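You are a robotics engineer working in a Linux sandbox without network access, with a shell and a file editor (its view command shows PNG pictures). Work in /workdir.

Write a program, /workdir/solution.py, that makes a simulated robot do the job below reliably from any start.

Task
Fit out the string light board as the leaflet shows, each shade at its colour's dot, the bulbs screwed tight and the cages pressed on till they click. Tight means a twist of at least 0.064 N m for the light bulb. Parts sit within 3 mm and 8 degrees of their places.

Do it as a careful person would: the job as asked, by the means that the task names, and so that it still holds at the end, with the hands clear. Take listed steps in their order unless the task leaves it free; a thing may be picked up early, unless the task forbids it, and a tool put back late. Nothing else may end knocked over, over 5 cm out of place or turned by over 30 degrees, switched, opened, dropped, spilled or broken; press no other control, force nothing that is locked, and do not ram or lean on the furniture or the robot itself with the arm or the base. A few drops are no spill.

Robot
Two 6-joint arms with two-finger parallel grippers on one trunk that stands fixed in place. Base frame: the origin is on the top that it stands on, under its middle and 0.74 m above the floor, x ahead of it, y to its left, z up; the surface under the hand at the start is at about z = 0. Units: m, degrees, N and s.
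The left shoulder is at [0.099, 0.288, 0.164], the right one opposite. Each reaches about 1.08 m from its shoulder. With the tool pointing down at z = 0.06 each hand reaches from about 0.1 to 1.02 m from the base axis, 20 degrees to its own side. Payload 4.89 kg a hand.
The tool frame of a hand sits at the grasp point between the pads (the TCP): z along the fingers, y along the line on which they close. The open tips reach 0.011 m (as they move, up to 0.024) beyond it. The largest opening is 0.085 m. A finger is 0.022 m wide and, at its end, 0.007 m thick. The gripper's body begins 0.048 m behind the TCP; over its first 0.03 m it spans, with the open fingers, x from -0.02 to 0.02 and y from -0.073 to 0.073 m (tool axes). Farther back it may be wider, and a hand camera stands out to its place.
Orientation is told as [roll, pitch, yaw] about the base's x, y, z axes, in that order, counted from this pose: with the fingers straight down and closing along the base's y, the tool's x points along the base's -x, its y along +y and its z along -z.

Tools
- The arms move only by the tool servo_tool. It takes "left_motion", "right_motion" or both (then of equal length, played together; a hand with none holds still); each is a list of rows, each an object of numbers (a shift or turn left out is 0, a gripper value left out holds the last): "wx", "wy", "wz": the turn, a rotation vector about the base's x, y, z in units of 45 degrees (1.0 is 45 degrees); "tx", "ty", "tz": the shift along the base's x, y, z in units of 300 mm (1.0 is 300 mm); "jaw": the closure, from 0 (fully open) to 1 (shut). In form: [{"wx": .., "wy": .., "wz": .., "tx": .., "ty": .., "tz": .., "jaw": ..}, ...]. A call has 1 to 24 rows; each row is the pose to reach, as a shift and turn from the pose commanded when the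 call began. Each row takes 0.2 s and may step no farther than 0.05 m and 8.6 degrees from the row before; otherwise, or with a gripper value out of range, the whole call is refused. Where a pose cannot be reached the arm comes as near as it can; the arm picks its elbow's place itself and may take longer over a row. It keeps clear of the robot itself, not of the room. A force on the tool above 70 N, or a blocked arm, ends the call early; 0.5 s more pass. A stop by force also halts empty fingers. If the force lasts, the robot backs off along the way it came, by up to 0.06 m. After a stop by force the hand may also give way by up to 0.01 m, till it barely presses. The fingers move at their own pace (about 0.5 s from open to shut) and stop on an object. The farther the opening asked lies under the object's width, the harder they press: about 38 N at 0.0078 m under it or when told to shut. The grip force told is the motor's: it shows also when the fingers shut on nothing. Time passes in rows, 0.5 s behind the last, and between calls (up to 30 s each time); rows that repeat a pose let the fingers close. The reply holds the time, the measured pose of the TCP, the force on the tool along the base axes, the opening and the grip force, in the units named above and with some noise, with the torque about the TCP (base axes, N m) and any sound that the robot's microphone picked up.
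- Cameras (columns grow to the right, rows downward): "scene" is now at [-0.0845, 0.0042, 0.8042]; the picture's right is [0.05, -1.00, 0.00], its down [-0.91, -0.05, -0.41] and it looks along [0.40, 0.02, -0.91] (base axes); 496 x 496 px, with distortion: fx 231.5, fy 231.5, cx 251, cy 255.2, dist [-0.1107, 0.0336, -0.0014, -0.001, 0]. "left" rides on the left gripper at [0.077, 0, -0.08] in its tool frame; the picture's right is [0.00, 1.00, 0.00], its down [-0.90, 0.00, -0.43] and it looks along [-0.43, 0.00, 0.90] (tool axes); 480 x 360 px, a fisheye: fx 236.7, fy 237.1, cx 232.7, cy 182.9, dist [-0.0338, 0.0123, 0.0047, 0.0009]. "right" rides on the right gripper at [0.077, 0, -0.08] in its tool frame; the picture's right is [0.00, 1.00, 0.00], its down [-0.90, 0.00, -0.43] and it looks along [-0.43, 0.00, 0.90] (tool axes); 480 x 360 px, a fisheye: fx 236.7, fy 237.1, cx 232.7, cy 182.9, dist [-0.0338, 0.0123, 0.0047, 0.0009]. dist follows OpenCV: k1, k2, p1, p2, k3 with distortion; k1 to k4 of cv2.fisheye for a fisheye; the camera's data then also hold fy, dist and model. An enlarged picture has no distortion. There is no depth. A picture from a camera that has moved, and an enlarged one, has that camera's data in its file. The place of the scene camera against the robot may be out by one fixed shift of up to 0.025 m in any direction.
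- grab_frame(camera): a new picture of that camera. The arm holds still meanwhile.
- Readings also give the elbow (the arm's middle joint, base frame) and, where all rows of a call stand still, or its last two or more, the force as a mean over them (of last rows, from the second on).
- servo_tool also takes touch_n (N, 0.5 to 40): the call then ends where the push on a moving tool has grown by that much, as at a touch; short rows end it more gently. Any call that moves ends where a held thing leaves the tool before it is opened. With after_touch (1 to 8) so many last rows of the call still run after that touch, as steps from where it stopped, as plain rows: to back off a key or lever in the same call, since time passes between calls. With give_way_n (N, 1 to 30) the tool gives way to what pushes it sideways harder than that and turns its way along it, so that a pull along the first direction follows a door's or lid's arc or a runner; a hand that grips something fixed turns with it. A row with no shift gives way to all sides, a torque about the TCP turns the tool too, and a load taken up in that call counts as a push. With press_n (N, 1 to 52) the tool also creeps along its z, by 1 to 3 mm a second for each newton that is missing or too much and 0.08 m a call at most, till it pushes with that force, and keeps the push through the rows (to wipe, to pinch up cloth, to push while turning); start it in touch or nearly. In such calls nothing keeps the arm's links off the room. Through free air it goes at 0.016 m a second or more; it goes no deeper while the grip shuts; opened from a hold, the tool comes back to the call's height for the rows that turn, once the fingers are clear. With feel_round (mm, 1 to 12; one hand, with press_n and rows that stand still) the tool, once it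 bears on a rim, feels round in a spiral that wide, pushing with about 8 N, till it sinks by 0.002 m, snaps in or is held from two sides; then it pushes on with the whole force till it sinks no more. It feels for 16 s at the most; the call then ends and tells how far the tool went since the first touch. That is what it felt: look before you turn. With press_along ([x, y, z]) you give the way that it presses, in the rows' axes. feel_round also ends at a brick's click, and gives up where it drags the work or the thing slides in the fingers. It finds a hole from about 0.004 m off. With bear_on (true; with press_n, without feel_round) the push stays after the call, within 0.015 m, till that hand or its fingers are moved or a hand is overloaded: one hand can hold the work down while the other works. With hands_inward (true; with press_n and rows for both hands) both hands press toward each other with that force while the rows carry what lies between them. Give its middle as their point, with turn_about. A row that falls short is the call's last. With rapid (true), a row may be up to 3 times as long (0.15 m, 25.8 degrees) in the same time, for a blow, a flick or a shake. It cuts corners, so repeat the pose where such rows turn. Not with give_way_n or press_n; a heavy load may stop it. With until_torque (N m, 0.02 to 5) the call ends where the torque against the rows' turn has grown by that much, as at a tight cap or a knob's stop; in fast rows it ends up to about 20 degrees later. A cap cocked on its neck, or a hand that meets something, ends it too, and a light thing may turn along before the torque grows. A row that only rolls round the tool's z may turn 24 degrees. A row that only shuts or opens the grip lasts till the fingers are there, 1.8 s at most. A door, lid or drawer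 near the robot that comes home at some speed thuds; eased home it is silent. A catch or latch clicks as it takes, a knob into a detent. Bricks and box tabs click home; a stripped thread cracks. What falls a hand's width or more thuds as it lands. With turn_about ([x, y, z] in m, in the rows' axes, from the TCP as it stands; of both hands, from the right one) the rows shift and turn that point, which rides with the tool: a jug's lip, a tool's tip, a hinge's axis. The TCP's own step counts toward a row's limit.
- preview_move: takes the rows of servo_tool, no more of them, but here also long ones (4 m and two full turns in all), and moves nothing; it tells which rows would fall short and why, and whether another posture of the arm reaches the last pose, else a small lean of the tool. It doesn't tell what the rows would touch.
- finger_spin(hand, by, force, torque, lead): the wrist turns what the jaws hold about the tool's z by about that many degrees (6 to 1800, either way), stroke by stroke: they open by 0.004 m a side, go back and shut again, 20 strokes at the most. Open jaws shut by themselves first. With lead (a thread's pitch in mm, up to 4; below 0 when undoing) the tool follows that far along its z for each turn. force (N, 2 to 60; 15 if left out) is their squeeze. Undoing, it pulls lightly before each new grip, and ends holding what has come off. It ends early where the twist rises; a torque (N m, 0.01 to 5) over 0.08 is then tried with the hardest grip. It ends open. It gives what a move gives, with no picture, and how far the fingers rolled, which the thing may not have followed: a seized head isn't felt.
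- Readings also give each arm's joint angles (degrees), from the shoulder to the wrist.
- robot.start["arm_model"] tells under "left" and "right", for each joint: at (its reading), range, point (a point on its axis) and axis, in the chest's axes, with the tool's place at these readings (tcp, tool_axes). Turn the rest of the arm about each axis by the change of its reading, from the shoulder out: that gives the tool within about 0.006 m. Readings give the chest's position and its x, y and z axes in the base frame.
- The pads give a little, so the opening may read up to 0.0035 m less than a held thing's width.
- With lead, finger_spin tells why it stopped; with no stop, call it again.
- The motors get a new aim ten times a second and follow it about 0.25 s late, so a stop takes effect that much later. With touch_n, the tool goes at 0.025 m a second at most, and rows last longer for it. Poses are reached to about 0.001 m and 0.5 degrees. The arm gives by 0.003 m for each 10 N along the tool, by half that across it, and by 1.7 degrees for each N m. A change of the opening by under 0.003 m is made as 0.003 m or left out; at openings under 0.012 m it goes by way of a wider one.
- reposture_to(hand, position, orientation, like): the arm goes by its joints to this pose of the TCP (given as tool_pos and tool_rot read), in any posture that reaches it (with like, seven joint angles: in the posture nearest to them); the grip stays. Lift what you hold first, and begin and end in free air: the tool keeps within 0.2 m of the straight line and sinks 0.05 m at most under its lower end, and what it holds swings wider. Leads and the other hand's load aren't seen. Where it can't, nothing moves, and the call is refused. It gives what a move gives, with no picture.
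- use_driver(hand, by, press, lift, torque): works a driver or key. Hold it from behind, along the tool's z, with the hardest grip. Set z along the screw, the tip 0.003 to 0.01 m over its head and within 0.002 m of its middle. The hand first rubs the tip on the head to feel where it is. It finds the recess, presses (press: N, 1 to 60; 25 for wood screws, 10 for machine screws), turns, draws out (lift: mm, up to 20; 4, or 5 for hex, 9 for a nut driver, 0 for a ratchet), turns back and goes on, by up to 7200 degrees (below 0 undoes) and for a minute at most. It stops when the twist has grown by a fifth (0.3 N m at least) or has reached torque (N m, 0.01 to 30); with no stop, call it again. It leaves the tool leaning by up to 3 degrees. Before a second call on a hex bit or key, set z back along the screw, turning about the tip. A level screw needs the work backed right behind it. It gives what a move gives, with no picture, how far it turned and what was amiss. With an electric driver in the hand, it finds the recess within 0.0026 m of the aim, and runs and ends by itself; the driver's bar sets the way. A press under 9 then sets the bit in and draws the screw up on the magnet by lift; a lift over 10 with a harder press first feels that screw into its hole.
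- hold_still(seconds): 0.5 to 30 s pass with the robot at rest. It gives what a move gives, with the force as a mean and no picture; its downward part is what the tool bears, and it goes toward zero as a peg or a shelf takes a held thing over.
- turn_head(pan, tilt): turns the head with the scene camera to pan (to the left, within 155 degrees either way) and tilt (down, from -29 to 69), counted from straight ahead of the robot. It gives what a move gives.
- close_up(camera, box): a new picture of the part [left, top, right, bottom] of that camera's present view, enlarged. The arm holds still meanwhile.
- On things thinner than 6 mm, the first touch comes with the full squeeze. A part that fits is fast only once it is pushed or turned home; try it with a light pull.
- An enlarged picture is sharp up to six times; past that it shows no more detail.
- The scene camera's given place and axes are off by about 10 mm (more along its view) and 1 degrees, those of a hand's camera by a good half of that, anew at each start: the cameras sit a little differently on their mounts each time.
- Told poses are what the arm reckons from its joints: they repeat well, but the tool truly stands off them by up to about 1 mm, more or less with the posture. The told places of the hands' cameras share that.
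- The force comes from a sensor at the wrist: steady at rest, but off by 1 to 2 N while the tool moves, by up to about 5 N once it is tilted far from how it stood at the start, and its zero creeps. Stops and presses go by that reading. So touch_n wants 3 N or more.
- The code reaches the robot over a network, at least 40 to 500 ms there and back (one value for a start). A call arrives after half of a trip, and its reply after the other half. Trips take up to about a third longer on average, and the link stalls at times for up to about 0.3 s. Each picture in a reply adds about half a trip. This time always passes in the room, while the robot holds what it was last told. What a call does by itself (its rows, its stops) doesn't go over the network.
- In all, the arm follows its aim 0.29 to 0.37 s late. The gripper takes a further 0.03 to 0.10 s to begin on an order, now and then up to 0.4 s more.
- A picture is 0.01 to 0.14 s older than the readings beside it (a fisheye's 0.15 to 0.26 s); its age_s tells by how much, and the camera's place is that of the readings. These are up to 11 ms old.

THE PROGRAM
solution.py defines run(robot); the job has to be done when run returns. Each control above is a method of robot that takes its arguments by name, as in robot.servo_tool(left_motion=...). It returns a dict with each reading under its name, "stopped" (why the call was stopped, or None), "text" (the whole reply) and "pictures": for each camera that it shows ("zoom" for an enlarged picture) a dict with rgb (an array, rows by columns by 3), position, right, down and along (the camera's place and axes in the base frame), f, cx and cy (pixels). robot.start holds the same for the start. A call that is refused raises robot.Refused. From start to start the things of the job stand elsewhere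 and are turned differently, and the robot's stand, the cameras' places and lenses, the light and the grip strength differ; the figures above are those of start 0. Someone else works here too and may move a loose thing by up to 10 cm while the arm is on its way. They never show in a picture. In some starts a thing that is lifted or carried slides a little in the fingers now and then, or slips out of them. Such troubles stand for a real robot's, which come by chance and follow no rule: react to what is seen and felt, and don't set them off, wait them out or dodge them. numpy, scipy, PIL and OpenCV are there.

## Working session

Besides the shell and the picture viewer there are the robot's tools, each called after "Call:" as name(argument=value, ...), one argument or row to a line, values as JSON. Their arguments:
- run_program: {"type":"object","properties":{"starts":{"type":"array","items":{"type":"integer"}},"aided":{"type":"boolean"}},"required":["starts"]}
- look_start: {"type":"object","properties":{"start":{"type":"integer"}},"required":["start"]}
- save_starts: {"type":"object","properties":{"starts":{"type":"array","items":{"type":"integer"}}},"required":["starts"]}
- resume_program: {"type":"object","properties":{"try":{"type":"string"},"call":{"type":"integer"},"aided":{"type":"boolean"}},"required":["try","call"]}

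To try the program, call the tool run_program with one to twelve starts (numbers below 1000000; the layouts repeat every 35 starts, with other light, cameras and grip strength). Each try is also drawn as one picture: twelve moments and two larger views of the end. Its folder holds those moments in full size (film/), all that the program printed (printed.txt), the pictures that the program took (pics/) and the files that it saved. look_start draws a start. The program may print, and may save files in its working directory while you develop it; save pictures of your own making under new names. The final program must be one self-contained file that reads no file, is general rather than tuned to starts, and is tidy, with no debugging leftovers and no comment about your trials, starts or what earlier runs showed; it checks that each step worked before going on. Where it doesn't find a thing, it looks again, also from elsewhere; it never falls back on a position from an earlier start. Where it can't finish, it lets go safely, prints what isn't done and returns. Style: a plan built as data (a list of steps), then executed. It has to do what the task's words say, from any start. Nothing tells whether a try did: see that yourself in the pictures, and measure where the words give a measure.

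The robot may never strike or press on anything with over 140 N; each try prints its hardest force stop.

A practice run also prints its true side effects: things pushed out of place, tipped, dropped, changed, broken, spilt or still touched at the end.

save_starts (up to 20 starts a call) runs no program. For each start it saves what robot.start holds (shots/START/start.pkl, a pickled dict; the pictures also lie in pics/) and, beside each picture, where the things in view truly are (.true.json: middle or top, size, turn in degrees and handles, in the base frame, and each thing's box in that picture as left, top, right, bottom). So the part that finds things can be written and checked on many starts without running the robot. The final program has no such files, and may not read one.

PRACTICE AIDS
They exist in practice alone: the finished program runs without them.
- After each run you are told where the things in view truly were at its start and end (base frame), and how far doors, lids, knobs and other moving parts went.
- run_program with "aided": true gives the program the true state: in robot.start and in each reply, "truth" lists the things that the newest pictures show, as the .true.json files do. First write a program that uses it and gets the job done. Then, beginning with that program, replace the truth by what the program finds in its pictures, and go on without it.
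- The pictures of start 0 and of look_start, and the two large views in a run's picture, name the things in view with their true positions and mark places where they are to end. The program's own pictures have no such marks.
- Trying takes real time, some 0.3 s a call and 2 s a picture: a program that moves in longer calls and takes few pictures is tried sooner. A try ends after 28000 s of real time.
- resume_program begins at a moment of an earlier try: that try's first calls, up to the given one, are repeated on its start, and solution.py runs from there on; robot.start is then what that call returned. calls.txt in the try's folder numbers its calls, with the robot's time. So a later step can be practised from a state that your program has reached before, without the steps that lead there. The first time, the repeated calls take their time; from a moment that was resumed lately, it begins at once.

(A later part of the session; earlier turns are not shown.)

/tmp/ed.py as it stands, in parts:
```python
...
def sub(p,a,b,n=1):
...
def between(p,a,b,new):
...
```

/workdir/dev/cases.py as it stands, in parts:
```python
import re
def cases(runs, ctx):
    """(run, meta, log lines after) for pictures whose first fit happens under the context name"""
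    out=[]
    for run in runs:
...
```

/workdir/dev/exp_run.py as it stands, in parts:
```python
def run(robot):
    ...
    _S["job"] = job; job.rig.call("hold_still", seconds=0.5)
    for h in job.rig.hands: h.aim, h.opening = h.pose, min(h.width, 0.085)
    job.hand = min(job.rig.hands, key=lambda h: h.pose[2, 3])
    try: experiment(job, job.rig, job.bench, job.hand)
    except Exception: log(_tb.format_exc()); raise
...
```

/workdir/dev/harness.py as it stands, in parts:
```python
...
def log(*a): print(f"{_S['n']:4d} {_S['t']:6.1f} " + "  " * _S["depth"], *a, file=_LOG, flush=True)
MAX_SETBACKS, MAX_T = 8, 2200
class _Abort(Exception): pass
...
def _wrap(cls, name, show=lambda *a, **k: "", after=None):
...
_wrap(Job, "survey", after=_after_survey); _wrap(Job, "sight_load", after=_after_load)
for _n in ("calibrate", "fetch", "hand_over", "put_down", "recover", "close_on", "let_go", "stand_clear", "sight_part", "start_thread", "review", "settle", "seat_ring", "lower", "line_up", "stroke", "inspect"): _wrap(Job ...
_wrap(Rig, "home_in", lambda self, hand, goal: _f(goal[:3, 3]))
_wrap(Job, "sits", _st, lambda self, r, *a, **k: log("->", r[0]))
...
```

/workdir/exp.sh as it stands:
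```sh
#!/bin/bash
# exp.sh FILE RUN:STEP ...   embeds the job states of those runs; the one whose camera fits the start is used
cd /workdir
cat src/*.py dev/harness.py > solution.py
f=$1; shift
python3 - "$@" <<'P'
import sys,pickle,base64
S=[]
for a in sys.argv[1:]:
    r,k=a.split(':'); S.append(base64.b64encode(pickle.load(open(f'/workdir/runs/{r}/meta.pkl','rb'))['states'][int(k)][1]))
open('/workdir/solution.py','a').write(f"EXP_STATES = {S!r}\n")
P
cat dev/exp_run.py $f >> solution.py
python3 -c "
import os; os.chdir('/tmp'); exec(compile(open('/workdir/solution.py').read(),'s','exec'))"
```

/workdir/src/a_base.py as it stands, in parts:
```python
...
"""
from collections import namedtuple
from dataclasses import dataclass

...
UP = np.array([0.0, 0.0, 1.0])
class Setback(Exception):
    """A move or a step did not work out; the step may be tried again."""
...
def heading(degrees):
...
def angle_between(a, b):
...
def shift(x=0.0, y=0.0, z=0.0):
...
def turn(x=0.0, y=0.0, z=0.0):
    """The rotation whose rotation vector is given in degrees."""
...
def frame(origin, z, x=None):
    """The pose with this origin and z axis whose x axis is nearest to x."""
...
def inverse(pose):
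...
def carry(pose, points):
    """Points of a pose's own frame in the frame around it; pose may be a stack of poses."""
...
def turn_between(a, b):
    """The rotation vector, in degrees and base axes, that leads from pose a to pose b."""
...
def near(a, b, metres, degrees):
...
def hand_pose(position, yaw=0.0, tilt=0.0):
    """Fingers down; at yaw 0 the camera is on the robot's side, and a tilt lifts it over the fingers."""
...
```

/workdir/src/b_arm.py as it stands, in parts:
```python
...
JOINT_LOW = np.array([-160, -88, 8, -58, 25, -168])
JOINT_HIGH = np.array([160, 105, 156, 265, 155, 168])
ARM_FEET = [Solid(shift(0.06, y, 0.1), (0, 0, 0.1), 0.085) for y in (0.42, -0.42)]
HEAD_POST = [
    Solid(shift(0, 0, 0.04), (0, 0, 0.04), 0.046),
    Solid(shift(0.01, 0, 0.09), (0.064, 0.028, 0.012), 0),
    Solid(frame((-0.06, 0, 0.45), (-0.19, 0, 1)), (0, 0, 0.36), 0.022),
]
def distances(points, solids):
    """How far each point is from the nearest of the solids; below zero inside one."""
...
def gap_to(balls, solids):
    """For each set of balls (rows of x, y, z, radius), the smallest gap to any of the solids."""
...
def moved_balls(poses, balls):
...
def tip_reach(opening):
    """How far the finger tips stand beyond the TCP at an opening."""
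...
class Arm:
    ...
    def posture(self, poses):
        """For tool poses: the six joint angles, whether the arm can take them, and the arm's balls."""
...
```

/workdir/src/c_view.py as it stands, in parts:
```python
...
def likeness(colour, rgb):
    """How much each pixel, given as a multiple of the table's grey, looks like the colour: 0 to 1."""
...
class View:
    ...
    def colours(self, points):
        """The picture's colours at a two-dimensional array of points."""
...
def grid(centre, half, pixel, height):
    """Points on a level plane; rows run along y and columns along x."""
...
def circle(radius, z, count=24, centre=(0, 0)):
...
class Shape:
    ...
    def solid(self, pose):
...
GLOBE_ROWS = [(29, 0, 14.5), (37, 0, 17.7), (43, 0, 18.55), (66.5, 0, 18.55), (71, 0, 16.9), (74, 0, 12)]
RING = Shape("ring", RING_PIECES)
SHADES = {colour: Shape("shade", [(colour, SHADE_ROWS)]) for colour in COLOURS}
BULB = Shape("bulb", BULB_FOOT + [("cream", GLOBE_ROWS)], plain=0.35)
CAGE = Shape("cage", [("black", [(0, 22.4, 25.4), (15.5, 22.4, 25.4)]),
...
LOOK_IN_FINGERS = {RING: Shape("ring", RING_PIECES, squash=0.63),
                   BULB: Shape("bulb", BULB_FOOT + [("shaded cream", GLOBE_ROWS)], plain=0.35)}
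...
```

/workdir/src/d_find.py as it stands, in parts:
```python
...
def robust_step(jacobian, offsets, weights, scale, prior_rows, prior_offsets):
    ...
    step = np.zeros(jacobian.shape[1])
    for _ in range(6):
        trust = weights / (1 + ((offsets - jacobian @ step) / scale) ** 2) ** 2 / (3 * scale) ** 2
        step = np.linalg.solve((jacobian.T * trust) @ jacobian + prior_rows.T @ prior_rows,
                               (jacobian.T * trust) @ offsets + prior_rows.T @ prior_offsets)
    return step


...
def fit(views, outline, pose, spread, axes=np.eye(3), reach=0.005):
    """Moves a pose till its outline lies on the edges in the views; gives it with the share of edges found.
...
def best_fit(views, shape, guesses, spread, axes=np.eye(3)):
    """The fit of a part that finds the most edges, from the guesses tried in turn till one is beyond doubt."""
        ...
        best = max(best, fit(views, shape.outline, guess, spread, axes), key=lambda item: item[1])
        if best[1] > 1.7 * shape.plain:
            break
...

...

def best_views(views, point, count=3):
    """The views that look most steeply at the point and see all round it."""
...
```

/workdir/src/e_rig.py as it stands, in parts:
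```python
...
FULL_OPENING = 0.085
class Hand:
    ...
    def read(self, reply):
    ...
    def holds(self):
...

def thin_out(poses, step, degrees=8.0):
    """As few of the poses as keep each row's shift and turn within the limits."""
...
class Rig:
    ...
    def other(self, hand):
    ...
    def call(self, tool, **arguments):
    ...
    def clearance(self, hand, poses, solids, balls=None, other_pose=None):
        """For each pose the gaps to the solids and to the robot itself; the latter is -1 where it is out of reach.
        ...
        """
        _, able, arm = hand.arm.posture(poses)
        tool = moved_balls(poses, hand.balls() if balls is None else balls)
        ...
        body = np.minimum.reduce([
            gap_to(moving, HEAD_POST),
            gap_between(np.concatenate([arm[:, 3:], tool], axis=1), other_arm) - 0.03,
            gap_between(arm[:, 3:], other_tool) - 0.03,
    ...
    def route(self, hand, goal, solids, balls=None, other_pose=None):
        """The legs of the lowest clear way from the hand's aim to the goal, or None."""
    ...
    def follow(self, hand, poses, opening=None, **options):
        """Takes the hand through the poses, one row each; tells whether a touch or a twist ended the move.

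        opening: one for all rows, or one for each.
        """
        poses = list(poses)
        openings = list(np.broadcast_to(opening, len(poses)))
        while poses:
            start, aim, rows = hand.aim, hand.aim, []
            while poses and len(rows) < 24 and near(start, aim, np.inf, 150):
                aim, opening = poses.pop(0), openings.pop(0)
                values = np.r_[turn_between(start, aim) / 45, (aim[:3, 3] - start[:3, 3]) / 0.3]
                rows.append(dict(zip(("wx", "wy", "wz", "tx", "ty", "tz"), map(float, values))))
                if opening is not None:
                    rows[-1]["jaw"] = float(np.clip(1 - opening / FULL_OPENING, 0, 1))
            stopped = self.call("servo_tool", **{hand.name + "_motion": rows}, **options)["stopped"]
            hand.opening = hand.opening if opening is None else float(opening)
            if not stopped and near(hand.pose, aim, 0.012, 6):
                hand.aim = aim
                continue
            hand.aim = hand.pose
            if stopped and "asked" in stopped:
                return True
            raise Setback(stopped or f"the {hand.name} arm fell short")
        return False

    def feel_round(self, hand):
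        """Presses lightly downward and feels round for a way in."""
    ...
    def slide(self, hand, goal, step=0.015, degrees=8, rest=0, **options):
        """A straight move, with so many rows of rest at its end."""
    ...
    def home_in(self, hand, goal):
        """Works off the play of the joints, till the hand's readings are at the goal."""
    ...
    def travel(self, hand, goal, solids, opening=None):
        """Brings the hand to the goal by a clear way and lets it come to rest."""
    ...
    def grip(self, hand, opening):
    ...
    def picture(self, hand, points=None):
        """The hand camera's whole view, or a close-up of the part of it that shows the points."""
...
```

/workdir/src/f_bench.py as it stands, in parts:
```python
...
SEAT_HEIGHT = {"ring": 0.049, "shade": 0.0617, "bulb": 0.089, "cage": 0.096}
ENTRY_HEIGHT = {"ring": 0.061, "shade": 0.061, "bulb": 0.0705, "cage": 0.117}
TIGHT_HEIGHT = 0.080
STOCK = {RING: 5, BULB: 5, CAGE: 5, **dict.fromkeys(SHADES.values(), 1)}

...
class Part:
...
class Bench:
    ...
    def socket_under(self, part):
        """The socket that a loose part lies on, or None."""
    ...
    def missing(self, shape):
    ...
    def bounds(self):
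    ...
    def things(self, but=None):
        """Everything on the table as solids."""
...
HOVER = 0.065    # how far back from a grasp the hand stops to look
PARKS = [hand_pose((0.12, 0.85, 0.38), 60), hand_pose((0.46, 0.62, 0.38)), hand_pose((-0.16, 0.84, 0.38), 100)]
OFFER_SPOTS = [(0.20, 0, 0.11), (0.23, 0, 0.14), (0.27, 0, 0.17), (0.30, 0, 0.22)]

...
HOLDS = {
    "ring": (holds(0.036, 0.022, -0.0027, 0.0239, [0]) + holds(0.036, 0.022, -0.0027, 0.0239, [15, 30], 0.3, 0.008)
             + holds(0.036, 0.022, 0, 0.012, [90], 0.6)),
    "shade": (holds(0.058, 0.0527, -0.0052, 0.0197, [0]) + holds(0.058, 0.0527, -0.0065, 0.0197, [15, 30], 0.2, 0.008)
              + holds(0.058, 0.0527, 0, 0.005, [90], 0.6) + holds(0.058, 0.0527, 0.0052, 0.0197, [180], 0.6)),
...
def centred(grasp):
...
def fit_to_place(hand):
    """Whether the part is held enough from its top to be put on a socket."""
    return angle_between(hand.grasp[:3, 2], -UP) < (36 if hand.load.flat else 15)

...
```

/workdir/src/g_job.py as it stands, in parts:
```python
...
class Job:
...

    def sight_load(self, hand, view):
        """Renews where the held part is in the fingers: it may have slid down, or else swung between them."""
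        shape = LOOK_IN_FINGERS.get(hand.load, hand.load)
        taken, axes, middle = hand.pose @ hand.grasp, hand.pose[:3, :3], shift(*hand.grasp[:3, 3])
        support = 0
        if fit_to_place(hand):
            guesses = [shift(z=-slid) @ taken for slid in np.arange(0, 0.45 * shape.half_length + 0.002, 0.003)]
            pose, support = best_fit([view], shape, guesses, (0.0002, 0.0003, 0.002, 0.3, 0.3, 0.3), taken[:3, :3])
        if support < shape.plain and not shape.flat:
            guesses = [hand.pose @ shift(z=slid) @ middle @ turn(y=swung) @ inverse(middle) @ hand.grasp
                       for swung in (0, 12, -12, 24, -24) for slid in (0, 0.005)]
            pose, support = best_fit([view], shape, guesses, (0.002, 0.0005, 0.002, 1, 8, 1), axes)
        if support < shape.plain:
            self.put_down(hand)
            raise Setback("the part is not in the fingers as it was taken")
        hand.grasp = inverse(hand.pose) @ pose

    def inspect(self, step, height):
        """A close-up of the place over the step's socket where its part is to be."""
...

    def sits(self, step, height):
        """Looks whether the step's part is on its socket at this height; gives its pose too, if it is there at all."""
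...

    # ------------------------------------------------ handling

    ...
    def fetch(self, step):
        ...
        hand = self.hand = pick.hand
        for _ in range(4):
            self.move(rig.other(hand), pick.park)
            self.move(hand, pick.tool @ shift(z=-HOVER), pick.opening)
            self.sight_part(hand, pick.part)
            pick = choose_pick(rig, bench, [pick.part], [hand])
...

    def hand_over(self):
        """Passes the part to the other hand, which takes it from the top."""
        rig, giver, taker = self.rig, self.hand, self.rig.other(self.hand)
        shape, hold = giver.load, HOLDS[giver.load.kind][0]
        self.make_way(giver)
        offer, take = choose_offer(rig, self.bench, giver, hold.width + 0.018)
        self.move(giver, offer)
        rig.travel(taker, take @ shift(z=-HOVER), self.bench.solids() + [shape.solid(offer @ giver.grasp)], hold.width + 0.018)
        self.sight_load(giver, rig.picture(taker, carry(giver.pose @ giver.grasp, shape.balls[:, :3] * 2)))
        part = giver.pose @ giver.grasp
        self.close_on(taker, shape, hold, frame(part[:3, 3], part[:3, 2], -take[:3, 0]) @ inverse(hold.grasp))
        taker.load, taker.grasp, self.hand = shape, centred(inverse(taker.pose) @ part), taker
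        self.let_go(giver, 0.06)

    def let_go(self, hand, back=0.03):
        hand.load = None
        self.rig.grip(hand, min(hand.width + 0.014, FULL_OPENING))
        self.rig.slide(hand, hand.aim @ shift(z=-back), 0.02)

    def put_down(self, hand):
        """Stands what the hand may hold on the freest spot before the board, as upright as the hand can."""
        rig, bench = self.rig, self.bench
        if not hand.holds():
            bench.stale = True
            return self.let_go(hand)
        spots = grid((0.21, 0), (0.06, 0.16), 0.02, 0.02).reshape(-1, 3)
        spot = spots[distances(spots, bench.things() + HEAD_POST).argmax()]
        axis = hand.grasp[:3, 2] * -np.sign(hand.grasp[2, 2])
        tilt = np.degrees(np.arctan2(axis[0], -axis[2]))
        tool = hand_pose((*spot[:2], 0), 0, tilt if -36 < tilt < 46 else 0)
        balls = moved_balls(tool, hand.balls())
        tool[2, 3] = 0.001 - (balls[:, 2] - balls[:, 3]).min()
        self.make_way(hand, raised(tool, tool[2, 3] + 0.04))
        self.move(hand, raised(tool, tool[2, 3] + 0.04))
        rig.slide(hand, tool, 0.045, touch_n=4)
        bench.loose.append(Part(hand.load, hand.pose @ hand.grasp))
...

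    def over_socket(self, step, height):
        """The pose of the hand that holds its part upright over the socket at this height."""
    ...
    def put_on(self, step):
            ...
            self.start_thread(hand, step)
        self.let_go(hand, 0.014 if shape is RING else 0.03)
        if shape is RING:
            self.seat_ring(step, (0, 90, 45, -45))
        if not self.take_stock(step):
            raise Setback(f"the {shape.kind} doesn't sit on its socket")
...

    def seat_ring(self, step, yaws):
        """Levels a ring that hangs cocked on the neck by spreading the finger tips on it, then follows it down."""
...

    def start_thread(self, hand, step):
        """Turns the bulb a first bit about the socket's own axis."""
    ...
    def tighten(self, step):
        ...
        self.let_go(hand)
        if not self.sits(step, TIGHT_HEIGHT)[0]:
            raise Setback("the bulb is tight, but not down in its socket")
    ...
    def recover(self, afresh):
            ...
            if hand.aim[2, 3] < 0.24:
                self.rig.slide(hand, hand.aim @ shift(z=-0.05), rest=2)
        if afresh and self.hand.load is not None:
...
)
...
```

```bash
cd /workdir && cat > /tmp/e.py <<'E'
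exec(open('/tmp/ed.py').read())
sub('src/a_base.py','from collections import namedtuple\n','import re\nfrom collections import namedtuple\nfrom contextlib import suppress\n')
sub('src/b_arm.py','JOINT_HIGH = np.array([160, 105, 156, 265, 155, 168])','JOINT_HIGH = np.array([160, 105, 163, 265, 155, 168])\nTIGHTEST_ELBOW = 156')
sub('src/c_view.py','[("cream", GLOBE_ROWS)], plain=0.35)','[("cream", GLOBE_ROWS)], plain=0.6)')
sub('src/d_find.py','if best[1] > 1.7 * shape.plain:','if best[1] > min(1.7 * shape.plain, 0.85):')
sub('src/e_rig.py','_, able, arm = hand.arm.posture(poses)','joints, able, arm = hand.arm.posture(poses)')
sub('src/e_rig.py','''            gap_to(moving, HEAD_POST),
''','''            0.002 * (TIGHTEST_ELBOW - joints[:, 2]),
            gap_to(moving, HEAD_POST),
''')
between('src/e_rig.py','        poses = list(poses)\n        openings','    def feel_round','''        poses = list(poses)
        jaw = {} if opening is None else {"jaw": float(np.clip(1 - opening / FULL_OPENING, 0, 1))}
        hand.opening = hand.opening if opening is None else float(opening)
        while poses:
            count = next((k + 1 for k, pose in enumerate(poses[:23]) if not near(hand.aim, pose, np.inf, 150)), 24)
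            rows = [{**servo_row(hand.aim, pose), **jaw} for pose in poses[:count]]
            stopped = self.call("servo_tool", **{hand.name + "_motion": rows}, **options)["stopped"] or ""
            if not stopped and near(hand.pose, poses[len(rows) - 1], 0.012, 6):
                hand.aim, poses = poses[len(rows) - 1], poses[count:]
                continue
            hand.aim = hand.pose
            if "asked" in stopped:
                return True
            if "left the tool" not in stopped or (hand.load is not None and not hand.holds()):
                raise Setback(stopped or f"the {hand.name} arm fell short")
            poses = poses[int(re.search(r"row (\\d+)", stopped)[1]) - 1:]    # the squeeze only eased; nothing was lost
        return False

''')
sub('src/e_rig.py','''        """Takes the hand through the poses, one row each; tells whether a touch or a twist ended the move.

        opening: one for all rows, or one for each.
        """''','''        """Takes the hand through the poses, one row each; tells whether a touch or a twist ended the move."""''')
sub('src/e_rig.py','def thin_out(','''def servo_row(start, pose):
    values = np.r_[turn_between(start, pose) / 45, (pose[:3, 3] - start[:3, 3]) / 0.3]
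    return dict(zip(("wx", "wy", "wz", "tx", "ty", "tz"), map(float, values)))


def thin_out(''')
sub('src/f_bench.py','< (36 if hand.load.flat else 15)','< 36')
open('/workdir/src/f_bench.py','a').write('''
def choose_spot(rig, bench, hand):
    """The pose of the hand that sets its part on a free spot before the board, as nearly at rest as may be."""
    solids = bench.solids()
    spots = grid((0.21, 0), (0.06, 0.21), 0.03, 0.02).reshape(-1, 3)
    room = distances(spots, bench.things() + HEAD_POST + ARM_FEET)
    options = []
    for tilt in range(-75, 76, 15):
        for yaw in range(0, 360, 45):
            tool = hand_pose((0, 0, 0), yaw, tilt)
            part, balls = tool @ hand.grasp, moved_balls(tool, hand.balls())
            tool[:3, 3] = *-part[:2, 3], 0.001 - (balls[:, 2] - balls[:, 3]).min()
            unrest = min(abs(angle_between(part[:3, 2], UP) - lean) for lean in RESTING_LEANS[hand.load.kind])
            cost = unrest + 0.2 * abs(tilt) + 0.02 * np.linalg.norm(turn_between(hand.aim, tool))
            options += [(cost - 300 * room[k], shift(*spots[k, :2]) @ tool) for k in np.argsort(-room)[:6]]
    for _, tool in sorted(options, key=lambda item: item[0]):
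        above = shift(z=0.04) @ tool
        ways = np.concatenate([[above], approach(tool, 0.03)])
        if (min(map(np.min, rig.clearance(hand, ways, bench.things() + bench.bounds()[1:]))) > 0.008
                and rig.route(hand, above, solids) is not None):
            return tool
    raise Setback("no free spot to put the part down")

''')
sub('src/f_bench.py','''OFFER_SPOTS =''','''RESTING_LEANS = {"ring": (0, 180), "shade": (0, 180), "bulb": (90,), "cage": (0, 90)}
OFFER_SPOTS =''')
between('src/g_job.py','    def sight_load','    def inspect','''    def sight_load(self, hand, view):
        """Renews where the held part is in the fingers: it may have slid down, or else swung between them."""
        shape = LOOK_IN_FINGERS.get(hand.load, hand.load)
        taken, middle, support = hand.pose @ hand.grasp, shift(*hand.grasp[:3, 3]), 0
        if fit_to_place(hand):
            guesses = [shift(z=-slid) @ taken for slid in np.arange(0, 0.45 * shape.half_length + 0.002, 0.003)]
            pose, support = best_fit([view], shape, guesses, (0.0002, 0.002, 0.003, 1.5, 0.1, 0.1), taken[:3, :3])
        if support < shape.plain and not shape.flat:
            guesses = [hand.pose @ shift(z=slid) @ middle @ turn(y=swung) @ inverse(middle) @ hand.grasp
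                       for swung in (0, 12, -12, 24, -24) for slid in (0, 0.005)]
            pose, support = best_fit([view], shape, guesses, (0.002, 0.002, 0.002, 1.5, 8, 1.5), hand.pose[:3, :3])
        if support < shape.plain:
            self.put_down(hand)
            raise Setback("the part is not in the fingers as it was taken")
        hand.grasp = centred(inverse(hand.pose) @ pose)

''')
between('src/g_job.py','    def sits','    # ------------------------------------------------ handling','''    def sits(self, step, view, height):
        """Whether the view shows the step's part on its socket at this height; its pose too, if it is there at all."""
        shape, seat = step.shape, self.bench.seat(step.socket, height)
        guesses = [seat @ shift(z=high) @ turn(*tilt) for high in (0, 0.008, 0.016)
                   for tilt in ((0, 0), (0, 30), (0, -30), (25, 0), (-25, 0))]
        pose, support = best_fit([view], shape, guesses, (0.0015, 0.0015, 0.006, 8, 8, 8))
        if support > 0.8 * shape.plain:
            return near(frame(pose[:3, 3], UP if shape.flat else pose[:3, 2], seat[:3, 0]), seat, 0.0033, 9), pose
        around = carry(seat, circle(0.8 * shape.radius, 0.008))[None]
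        return False, pose if shape.flat and likeness(shape.colour, view.colours(around)).mean() > 0.25 else None

    def take_stock(self, step):
        """Notes whether the step's part is fitted, lies loose on its socket or isn't there; rights a cocked ring."""
        bench, height = self.bench, SEAT_HEIGHT[step.shape.kind]
        for _ in range(4):
            view = self.inspect(step, height)
            seated, pose = self.sits(step, view, height)
            if seated or pose is None or step.shape is not RING:
                break
            self.seat_ring(step, high_side(view, bench.seat(step.socket, COCKED_HEIGHT)))
        else:
            raise Setback("the ring hangs on the neck")
        bench.loose = [part for part in bench.loose if bench.socket_under(part) != step.socket]
        if seated:
            bench.fitted[step.shape, step.socket] = height
        elif pose is not None:
            bench.loose.append(Part(step.shape, pose))
        else:
            bench.stale |= bench.missing(step.shape) > 0
        return seated

''')
between('src/g_job.py','    def hand_over','    def over_socket','''    def hand_over(self):
        """Passes the part to the other hand, which takes it from the top; stops short if it has shifted meanwhile."""
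        rig, giver, taker = self.rig, self.hand, self.rig.other(self.hand)
        shape, hold = giver.load, HOLDS[giver.load.kind][0]
        self.make_way(giver)
        offer, take = choose_offer(rig, self.bench, giver, hold.width + 0.018)
        self.move(giver, offer)
        self.sight_load(giver, rig.picture(giver, carry(giver.pose @ giver.grasp, shape.balls[:, :3] * 1.6)))
        part = giver.pose @ giver.grasp
        tool = frame(part[:3, 3], part[:3, 2], -take[:3, 0]) @ inverse(hold.grasp)
        if near(tool, take, 0.007, 8):
            rig.travel(taker, tool @ shift(z=-HOVER), self.bench.solids() + [shape.solid(part)], hold.width + 0.018)
            self.close_on(taker, shape, hold, tool)
            taker.load, taker.grasp, self.hand = shape, centred(inverse(taker.pose) @ part), taker
            self.let_go(giver, 0.06)

    def let_go(self, hand, back=0.03):
        hand.load = None
        self.rig.grip(hand, min(hand.width + 0.014, FULL_OPENING))
        self.rig.slide(hand, hand.aim @ shift(z=-back), 0.02)

    def put_down(self, hand):
        """Sets what the hand may hold on a free spot of the table."""
        rig, bench = self.rig, self.bench
        if hand.holds():
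            self.make_way(hand)
            tool = choose_spot(rig, bench, hand)
            self.move(hand, shift(z=0.04) @ tool)
            rig.slide(hand, tool, 0.045, touch_n=4)
            bench.loose.append(Part(hand.load, hand.pose @ hand.grasp))
        else:
            bench.stale = True
        self.let_go(hand)

''')
sub('src/g_job.py','''        self.let_go(hand, 0.014 if shape is RING else 0.03)
        if shape is RING:
            self.seat_ring(step, (0, 90, 45, -45))
''','''        self.let_go(hand)
''')
sub('src/g_job.py','''        for _ in range(4):
            if not fit_to_place(self.hand):
                self.hand_over()
''','''        for _ in range(6):
            if not fit_to_place(self.hand):
                self.hand_over()
                continue
''')
between('src/g_job.py','    def seat_ring','    def start_thread','''    def seat_ring(self, step, high):
        """Levels a ring that hangs on the neck with its high side at this heading, then presses it down."""
        rig, hand, seat = self.rig, self.hand, self.bench.seat(step.socket, 0)
        facing = 1 if abs(high) < 90 else -1
        yaw = (high + 90) % 180 - 90

        def edge_at(out):
            """The shut fingers lean to the high side, with their low edge just over the neck, so far out."""
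            edge = seat[:3, 3] + out * heading(high) + (ENTRY_HEIGHT["ring"] + 0.002) * UP
            return hand_pose(edge, yaw, 25 * facing) @ shift(0.011 * facing, 0, -tip_reach(0))

        def tips_at(height, turned):
            return hand_pose(seat[:3, 3] + (height + tip_reach(0.027)) * UP, (yaw + turned + 90) % 180 - 90)

        self.move(hand, edge_at(-0.004) @ shift(z=-0.025), 0.002)
        rig.home_in(hand, edge_at(-0.004) @ shift(z=-0.014))
        if not rig.slide(hand, edge_at(-0.004), 0.002, touch_n=4):
            rig.slide(hand, edge_at(0.009), 0.001, touch_n=8)
        rig.slide(hand, hand.aim @ shift(z=-0.022))
        for turned in (90, 0, 45, -45):
            rig.slide(hand, tips_at(0.08, turned), opening=0.027)
            rig.slide(hand, tips_at(0.054, turned), 0.002, touch_n=10)
            stuck = hand.pose[2, 3] > tips_at(0.0555, turned)[2, 3]
            rig.slide(hand, tips_at(0.08, turned), opening=0.05)
            if not stuck:
                return

''')
sub('src/g_job.py','if not self.sits(step, TIGHT_HEIGHT)[0]:','if not self.sits(step, self.inspect(step, TIGHT_HEIGHT), TIGHT_HEIGHT)[0]:')
sub('src/g_job.py','''                self.rig.slide(hand, hand.aim @ shift(z=-0.05), rest=2)''','''                with suppress(Setback):
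                    self.rig.slide(hand, hand.aim @ shift(z=-0.05), rest=2)''')
sub('src/f_bench.py','TIGHT_HEIGHT = 0.080\n','TIGHT_HEIGHT = 0.080     # of a bulb that is screwed home\nCOCKED_HEIGHT = 0.058    # of a ring that hangs cocked on the neck\n')
sub('src/d_find.py','def best_views(','''def high_side(view, middle):
    """The heading of the high side of a ring that hangs cocked about this pose."""
    guesses = [middle @ turn(z=high) @ shift(-0.0035) @ turn(y=-31) for high in range(0, 360, 30)]
    pose, _ = max((fit([view], RING.outline, guess, (0.001, 0.001, 0.001, 4, 4, 4)) for guess in guesses),
                  key=lambda item: item[1])
    return np.degrees(np.arctan2(-pose[1, 2], -pose[0, 2]))


def best_views(''')
sub('dev/exp_run.py','    job.hand = min','    for h in job.rig.hands:\n        if not hasattr(h.camera, "greys"): h.camera.greys = []; job.rig.picture(h)\n    job.hand = min')
sub('dev/harness.py','"settle", "seat_ring", ','"settle", ')
sub('dev/harness.py','_wrap(Rig, "home_in"','_wrap(Job, "seat_ring", lambda self, step, high: f"high {high:.0f}")\n_wrap(Rig, "home_in"')
E
python3 /tmp/e.py && cat > dev/x_hook.py <<'E'
def experiment(job, rig, bench, hand):
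    socket = min(range(5), key=lambda k: np.linalg.norm(bench.seat(k, 0)[:2, 3] - hand.pose[:2, 3]))
    step = PLAN[socket]; hand.load = None
    print(job.take_stock(step))
E
./exp.sh dev/x_hook.py 022_start9:2 && sed -n '/ 16[5-9] /p' runs/022_start9/calls.txt | head; grep -E "^ *(16[4-9]) " runs/022_start9/log.txt | cut -c1-150
```

```text
 164  323.8      . L 7r (370.3,-55.2,78.9) (0,0,90) w27.6 g2.0 F(-3.4,3.7,3.8) Tz-0.020 {'touch_n': 10}  
 165  325.1      . L 2r (370.7,-56.4,100.0) (0,0,90) w50.4 g0.0 F(-0.3,0.1,-0.3) Tz-0.020   
 165  325.1    sits ring 2
 165  325.1      inspect 
 166  329.6        . L 18r (370.8,-56.2,102.6) (-0,0,-0) w50.4 g0.0 F(0.0,0.0,-0.2) Tz-0.010   
 167  329.6        fit board sup1.00 moved(0.2,-0.2) -0.04deg
 167  329.6      fit ring sup0.51 at(370.7,-57.6,59.5) tilt3.3 moved(-0.6,-1.0,10.5) err(4.7,-0.6,1.5) tilt36 yaw-28.0
 167  329.6    -> False
 167  329.6    SETBACK the ring hangs on the neck
 167  329.6  recover 
 168  332.3    . L 6r (371.2,-55.9,152.9) (-0,0,-0) w50.4 g0.0 F(0.0,0.1,-0.4) Tz-0.030   
 168  332.3  put_on ring 2
 168  332.3    sits ring 2
 168  332.3      inspect 
 169  334.0        . L 4r (371.1,-56.9,103.4) (-0,0,-0) w50.4 g0.1 F(0.2,0.2,0.2) Tz0.010   
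```

```bash
cd /workdir && ./exp.sh dev/x_hook.py 022_start9:2 021_start4:1 && grep -E "^ *(10[2-4]) " runs/021_start4/log.txt | cut -c1-150
```

```text
 102  198.8      . L 2r (357.1,61.4,99.9) (-0,0,-1) w50.1 g0.1 F(0.5,-0.3,0.2) Tz0.000   
 102  198.8    sits ring 1
 102  198.8      inspect 
 103  200.3        . L 3r (357.0,61.4,102.9) (-0,0,-1) w50.1 g0.1 F(-0.2,0.1,0.2) Tz-0.010   
 104  200.3        fit board sup1.00 moved(0.0,0.3) 0.02deg
 104  200.3      fit ring sup0.45 at(357.7,60.3,58.4) tilt24.1 moved(-0.2,-1.3,9.4) err(-0.3,2.3,0.4) tilt35 yaw-160.0
 104  200.3    -> False
 104  200.3    seat_ring 
```

Call:
resume_program(
  try="022_start9",
  call=168,
  aided=true,
)

```text
start 9: the program ran to its end; ended at 361 s after 16 calls; force stops 0; side effects: none; picture: runs/023_start9/film.png
truly, at the start (base frame, m): light board middle [0.37, -0.07, 0.031], turned -90.0 degrees; sealing ring middle [0.272, 0.081, 0.004], turned 171.0 degrees; red shade middle [0.224, -0.402, 0.009], turned 56.0 degrees; sealing ring middle [0.139, -0.077, 0.004], turned 154.0 degrees; yellow shade middle [0.17, 0.146, 0.009], turned -42.0 degrees; sealing ring middle [0.265, -0.063, 0.004], turned -26.0 degrees; green shade middle [0.299, 0.273, 0.009], turned 178.0 degrees; sealing ring middle [0.265, -0.137, 0.004], turned -95.0 degrees; blue shade middle [0.167, -0.273, 0.009], turned 3.0 degrees; sealing ring middle [0.275, -0.238, 0.004], turned 139.0 degrees; pink shade middle [0.131, 0.302, 0.009], turned 180.0 degrees; light bulb middle [0.47, 0.114, 0.019], turned -1.0 degrees; bulb cage middle [0.39, 0.293, 0.025], turned 45.0 degrees; light bulb middle [0.467, -0.049, 0.044], turned -90.0 degrees; bulb cage middle [0.451, 0.385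, 0.025], turned 10.0 degrees; light bulb middle [0.467, -0.107, 0.044], turned -90.0 degrees
truly, at the end (base frame, m): light board middle [0.37, -0.07, 0.031], turned -90.0 degrees; sealing ring middle [0.37, 0.022, 0.049], turned -25.0 degrees; red shade middle [0.224, -0.402, 0.009], turned 56.0 degrees; sealing ring middle [0.139, -0.077, 0.004], turned 154.0 degrees; yellow shade middle [0.17, 0.146, 0.009], turned -42.0 degrees; sealing ring middle [0.37, -0.057, 0.049], turned -25.0 degrees; green shade middle [0.299, 0.273, 0.009], turned 178.0 degrees; sealing ring middle [0.265, -0.137, 0.004], turned -95.0 degrees; blue shade middle [0.167, -0.273, 0.009], turned 3.0 degrees; sealing ring middle [0.275, -0.238, 0.004], turned 139.0 degrees; pink shade middle [0.131, 0.302, 0.009], turned 180.0 degrees; light bulb middle [0.47, 0.114, 0.019], turned -1.0 degrees; bulb cage middle [0.39, 0.293, 0.025], turned 45.0 degrees; light bulb middle [0.467, -0.049, 0.044], turned -90.0 degrees; bulb cage middle [0.451, 0.385, 0.025], turned 10.0 degrees; light bulb middle [0.467, -0.107, 0.044], turned -90.0 degrees
True
```

```bash
cd /workdir && cut -c1-170 runs/023_start9/log.txt
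```

```text
   2  333.8  . still l:Tz-0.030 Fz-0.3 r:Tz0.010 Fz0.2 
   4  333.8  inspect 
   5  336.2    . L 4r (371.3,-56.4,103.4) (0,0,0) w50.4 g0.0 F(-0.1,0.2,0.5) Tz-0.010   
   6  336.2    fit board sup1.00 moved(-0.1,-0.1) -0.00deg
   6  336.2  sits ring 2
   6  336.2    fit ring sup0.63 at(370.9,-57.0,52.6) tilt30.1 moved(-0.4,-0.4,3.5) err(4.9,0.0,-5.4) tilt36 yaw-28.0
   6  336.2  -> False
   6  336.2  seat_ring high 1
   7  339.0    . L 6r (378.4,-56.3,111.6) (-0,25,1) w2.8 g0.1 F(0.1,0.2,-0.4) Tz0.010   
   7  339.0    home_in (373.4,-56.5,102.1)
   8  340.3      . L 2r (373.3,-56.3,102.4) (0,25,1) w2.8 g0.0 F(0.5,0.2,-0.3) Tz0.030   
   9  342.8    . L 8r (367.7,-56.8,89.6) (0,25,1) w2.8 g0.0 F(0.5,0.5,-0.4) Tz0.030 {'touch_n': 4}  
  10  346.2    . L 13r (380.4,-56.7,90.0) (0,25,1) w2.0 g0.3 F(0.1,0.1,-0.2) Tz0.010 {'touch_n': 8}  
  11  347.6    . L 2r (389.8,-56.6,109.5) (0,25,1) w2.0 g0.0 F(0.2,0.2,-0.6) Tz0.010   
  12  350.9    . L 12r (371.5,-56.6,103.3) (0,0,-89) w26.8 g0.2 F(0.0,0.1,0.3) Tz0.000   
  13  354.6    . L 14r (372.2,-56.7,78.6) (0,0,-89) w27.2 g1.5 F(2.3,0.7,2.6) Tz0.000 {'touch_n': 10}  
  14  355.9    . L 2r (371.0,-56.6,103.5) (0,-0,-89) w50.4 g0.0 F(-0.2,-0.1,-0.1) Tz-0.010   
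  14  355.9  inspect 
  15  360.2    . L 17r (371.0,-56.7,103.1) (0,-0,-0) w50.4 g0.0 F(-0.3,0.1,-0.2) Tz-0.030   
  16  360.2    fit board sup1.00 moved(-0.2,0.1) -0.00deg
  16  360.2  sits ring 2
  16  360.2    fit ring sup0.82 at(371.0,-57.0,48.8) tilt1.6 moved(-0.2,-0.5,-0.2) err(1.0,-0.0,-0.2) tilt0 yaw-25.0
  16  360.2  -> True
```

Call:
resume_program(
  try="021_start4",
  call=103,
  aided=true,
)

```text
start 4: the program ran to its end; ended at 228 s after 17 calls; force stops 0; side effects: none; picture: runs/024_start4/film.png
truly, at the start (base frame, m): light board middle [0.357, -0.029, 0.031], turned -91.0 degrees; sealing ring middle [0.099, 0.047, 0.004], turned -99.0 degrees; red shade middle [0.188, -0.369, 0.009], turned 14.0 degrees; sealing ring middle [0.17, 0.075, 0.004], turned -164.0 degrees; yellow shade middle [0.207, 0.198, 0.009], turned -153.0 degrees; sealing ring middle [0.272, 0.089, 0.004], turned -106.0 degrees; green shade middle [0.207, 0.325, 0.009], turned 169.0 degrees; sealing ring middle [0.259, 0.007, 0.004], turned 170.0 degrees; blue shade middle [0.228, -0.234, 0.009], turned 171.0 degrees; sealing ring middle [0.258, -0.054, 0.004], turned -167.0 degrees; pink shade middle [0.385, 0.401, 0.009], turned -35.0 degrees; light bulb middle [0.475, 0.152, 0.044], turned -88.0 degrees; bulb cage middle [0.325, 0.279, 0.025], turned 132.0 degrees; light bulb middle [0.477, 0.094, 0.044], turned -88.0 degrees; bulb cage middle [0.548, 0.361, 0.025], turned 133.0 degrees; light bulb middle [0.479, 0.036, 0.044], turned -88.0 degrees
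truly, at the end (base frame, m): light board middle [0.357, -0.03, 0.031], turned -91.0 degrees; sealing ring middle [0.099, 0.047, 0.004], turned -99.0 degrees; red shade middle [0.188, -0.369, 0.009], turned 14.0 degrees; sealing ring middle [0.358, 0.062, 0.049], turned -152.0 degrees; yellow shade middle [0.207, 0.198, 0.009], turned -153.0 degrees; sealing ring middle [0.358, 0.14, 0.049], turned 70.0 degrees; green shade middle [0.207, 0.325, 0.009], turned 169.0 degrees; sealing ring middle [0.259, 0.007, 0.004], turned 170.0 degrees; blue shade middle [0.228, -0.234, 0.009], turned 171.0 degrees; sealing ring middle [0.258, -0.054, 0.004], turned -167.0 degrees; pink shade middle [0.385, 0.401, 0.009], turned -35.0 degrees; light bulb middle [0.475, 0.152, 0.044], turned -88.0 degrees; bulb cage middle [0.325, 0.279, 0.025], turned 132.0 degrees; light bulb middle [0.477, 0.094, 0.044], turned -88.0 degrees; bulb cage middle [0.548, 0.361, 0.025], turned 133.0 degrees; light bulb middle [0.479, 0.036, 0.044], turned -88.0 degrees
True
```

```bash
cd /workdir && grep -vE "^ *[0-9]+ +[0-9.]+ +\. " runs/024_start4/log.txt | cut -c1-150; sed -i 's/MAX_SETBACKS, MAX_T = 8, 2200/MAX_SETBACKS, MAX_T = 14, 3600/' dev/harness.py && ./build.sh
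```

```text
   4  201.7  inspect 
   5  201.7    fit board sup1.00 moved(-0.0,0.0) -0.03deg
   5  201.7  sits ring 1
   5  201.7    fit ring sup0.69 at(357.6,59.4,58.1) tilt26.2 moved(-0.1,-1.9,9.1) err(-0.4,1.4,0.1) tilt35 yaw-160.0
   5  201.7  -> False
   5  201.7  seat_ring high 90
   6  207.4    home_in (357.7,63.5,102.1)
  15  226.7  inspect 
  17  228.1    fit board sup1.00 moved(0.1,0.1) 0.03deg
  17  228.1  sits ring 1
  17  228.1    fit ring sup0.85 at(357.6,61.8,48.7) tilt2.2 moved(-0.2,0.3,-0.3) err(-0.4,-0.2,-0.3) tilt0 yaw-152.0
  17  228.1  -> True
```

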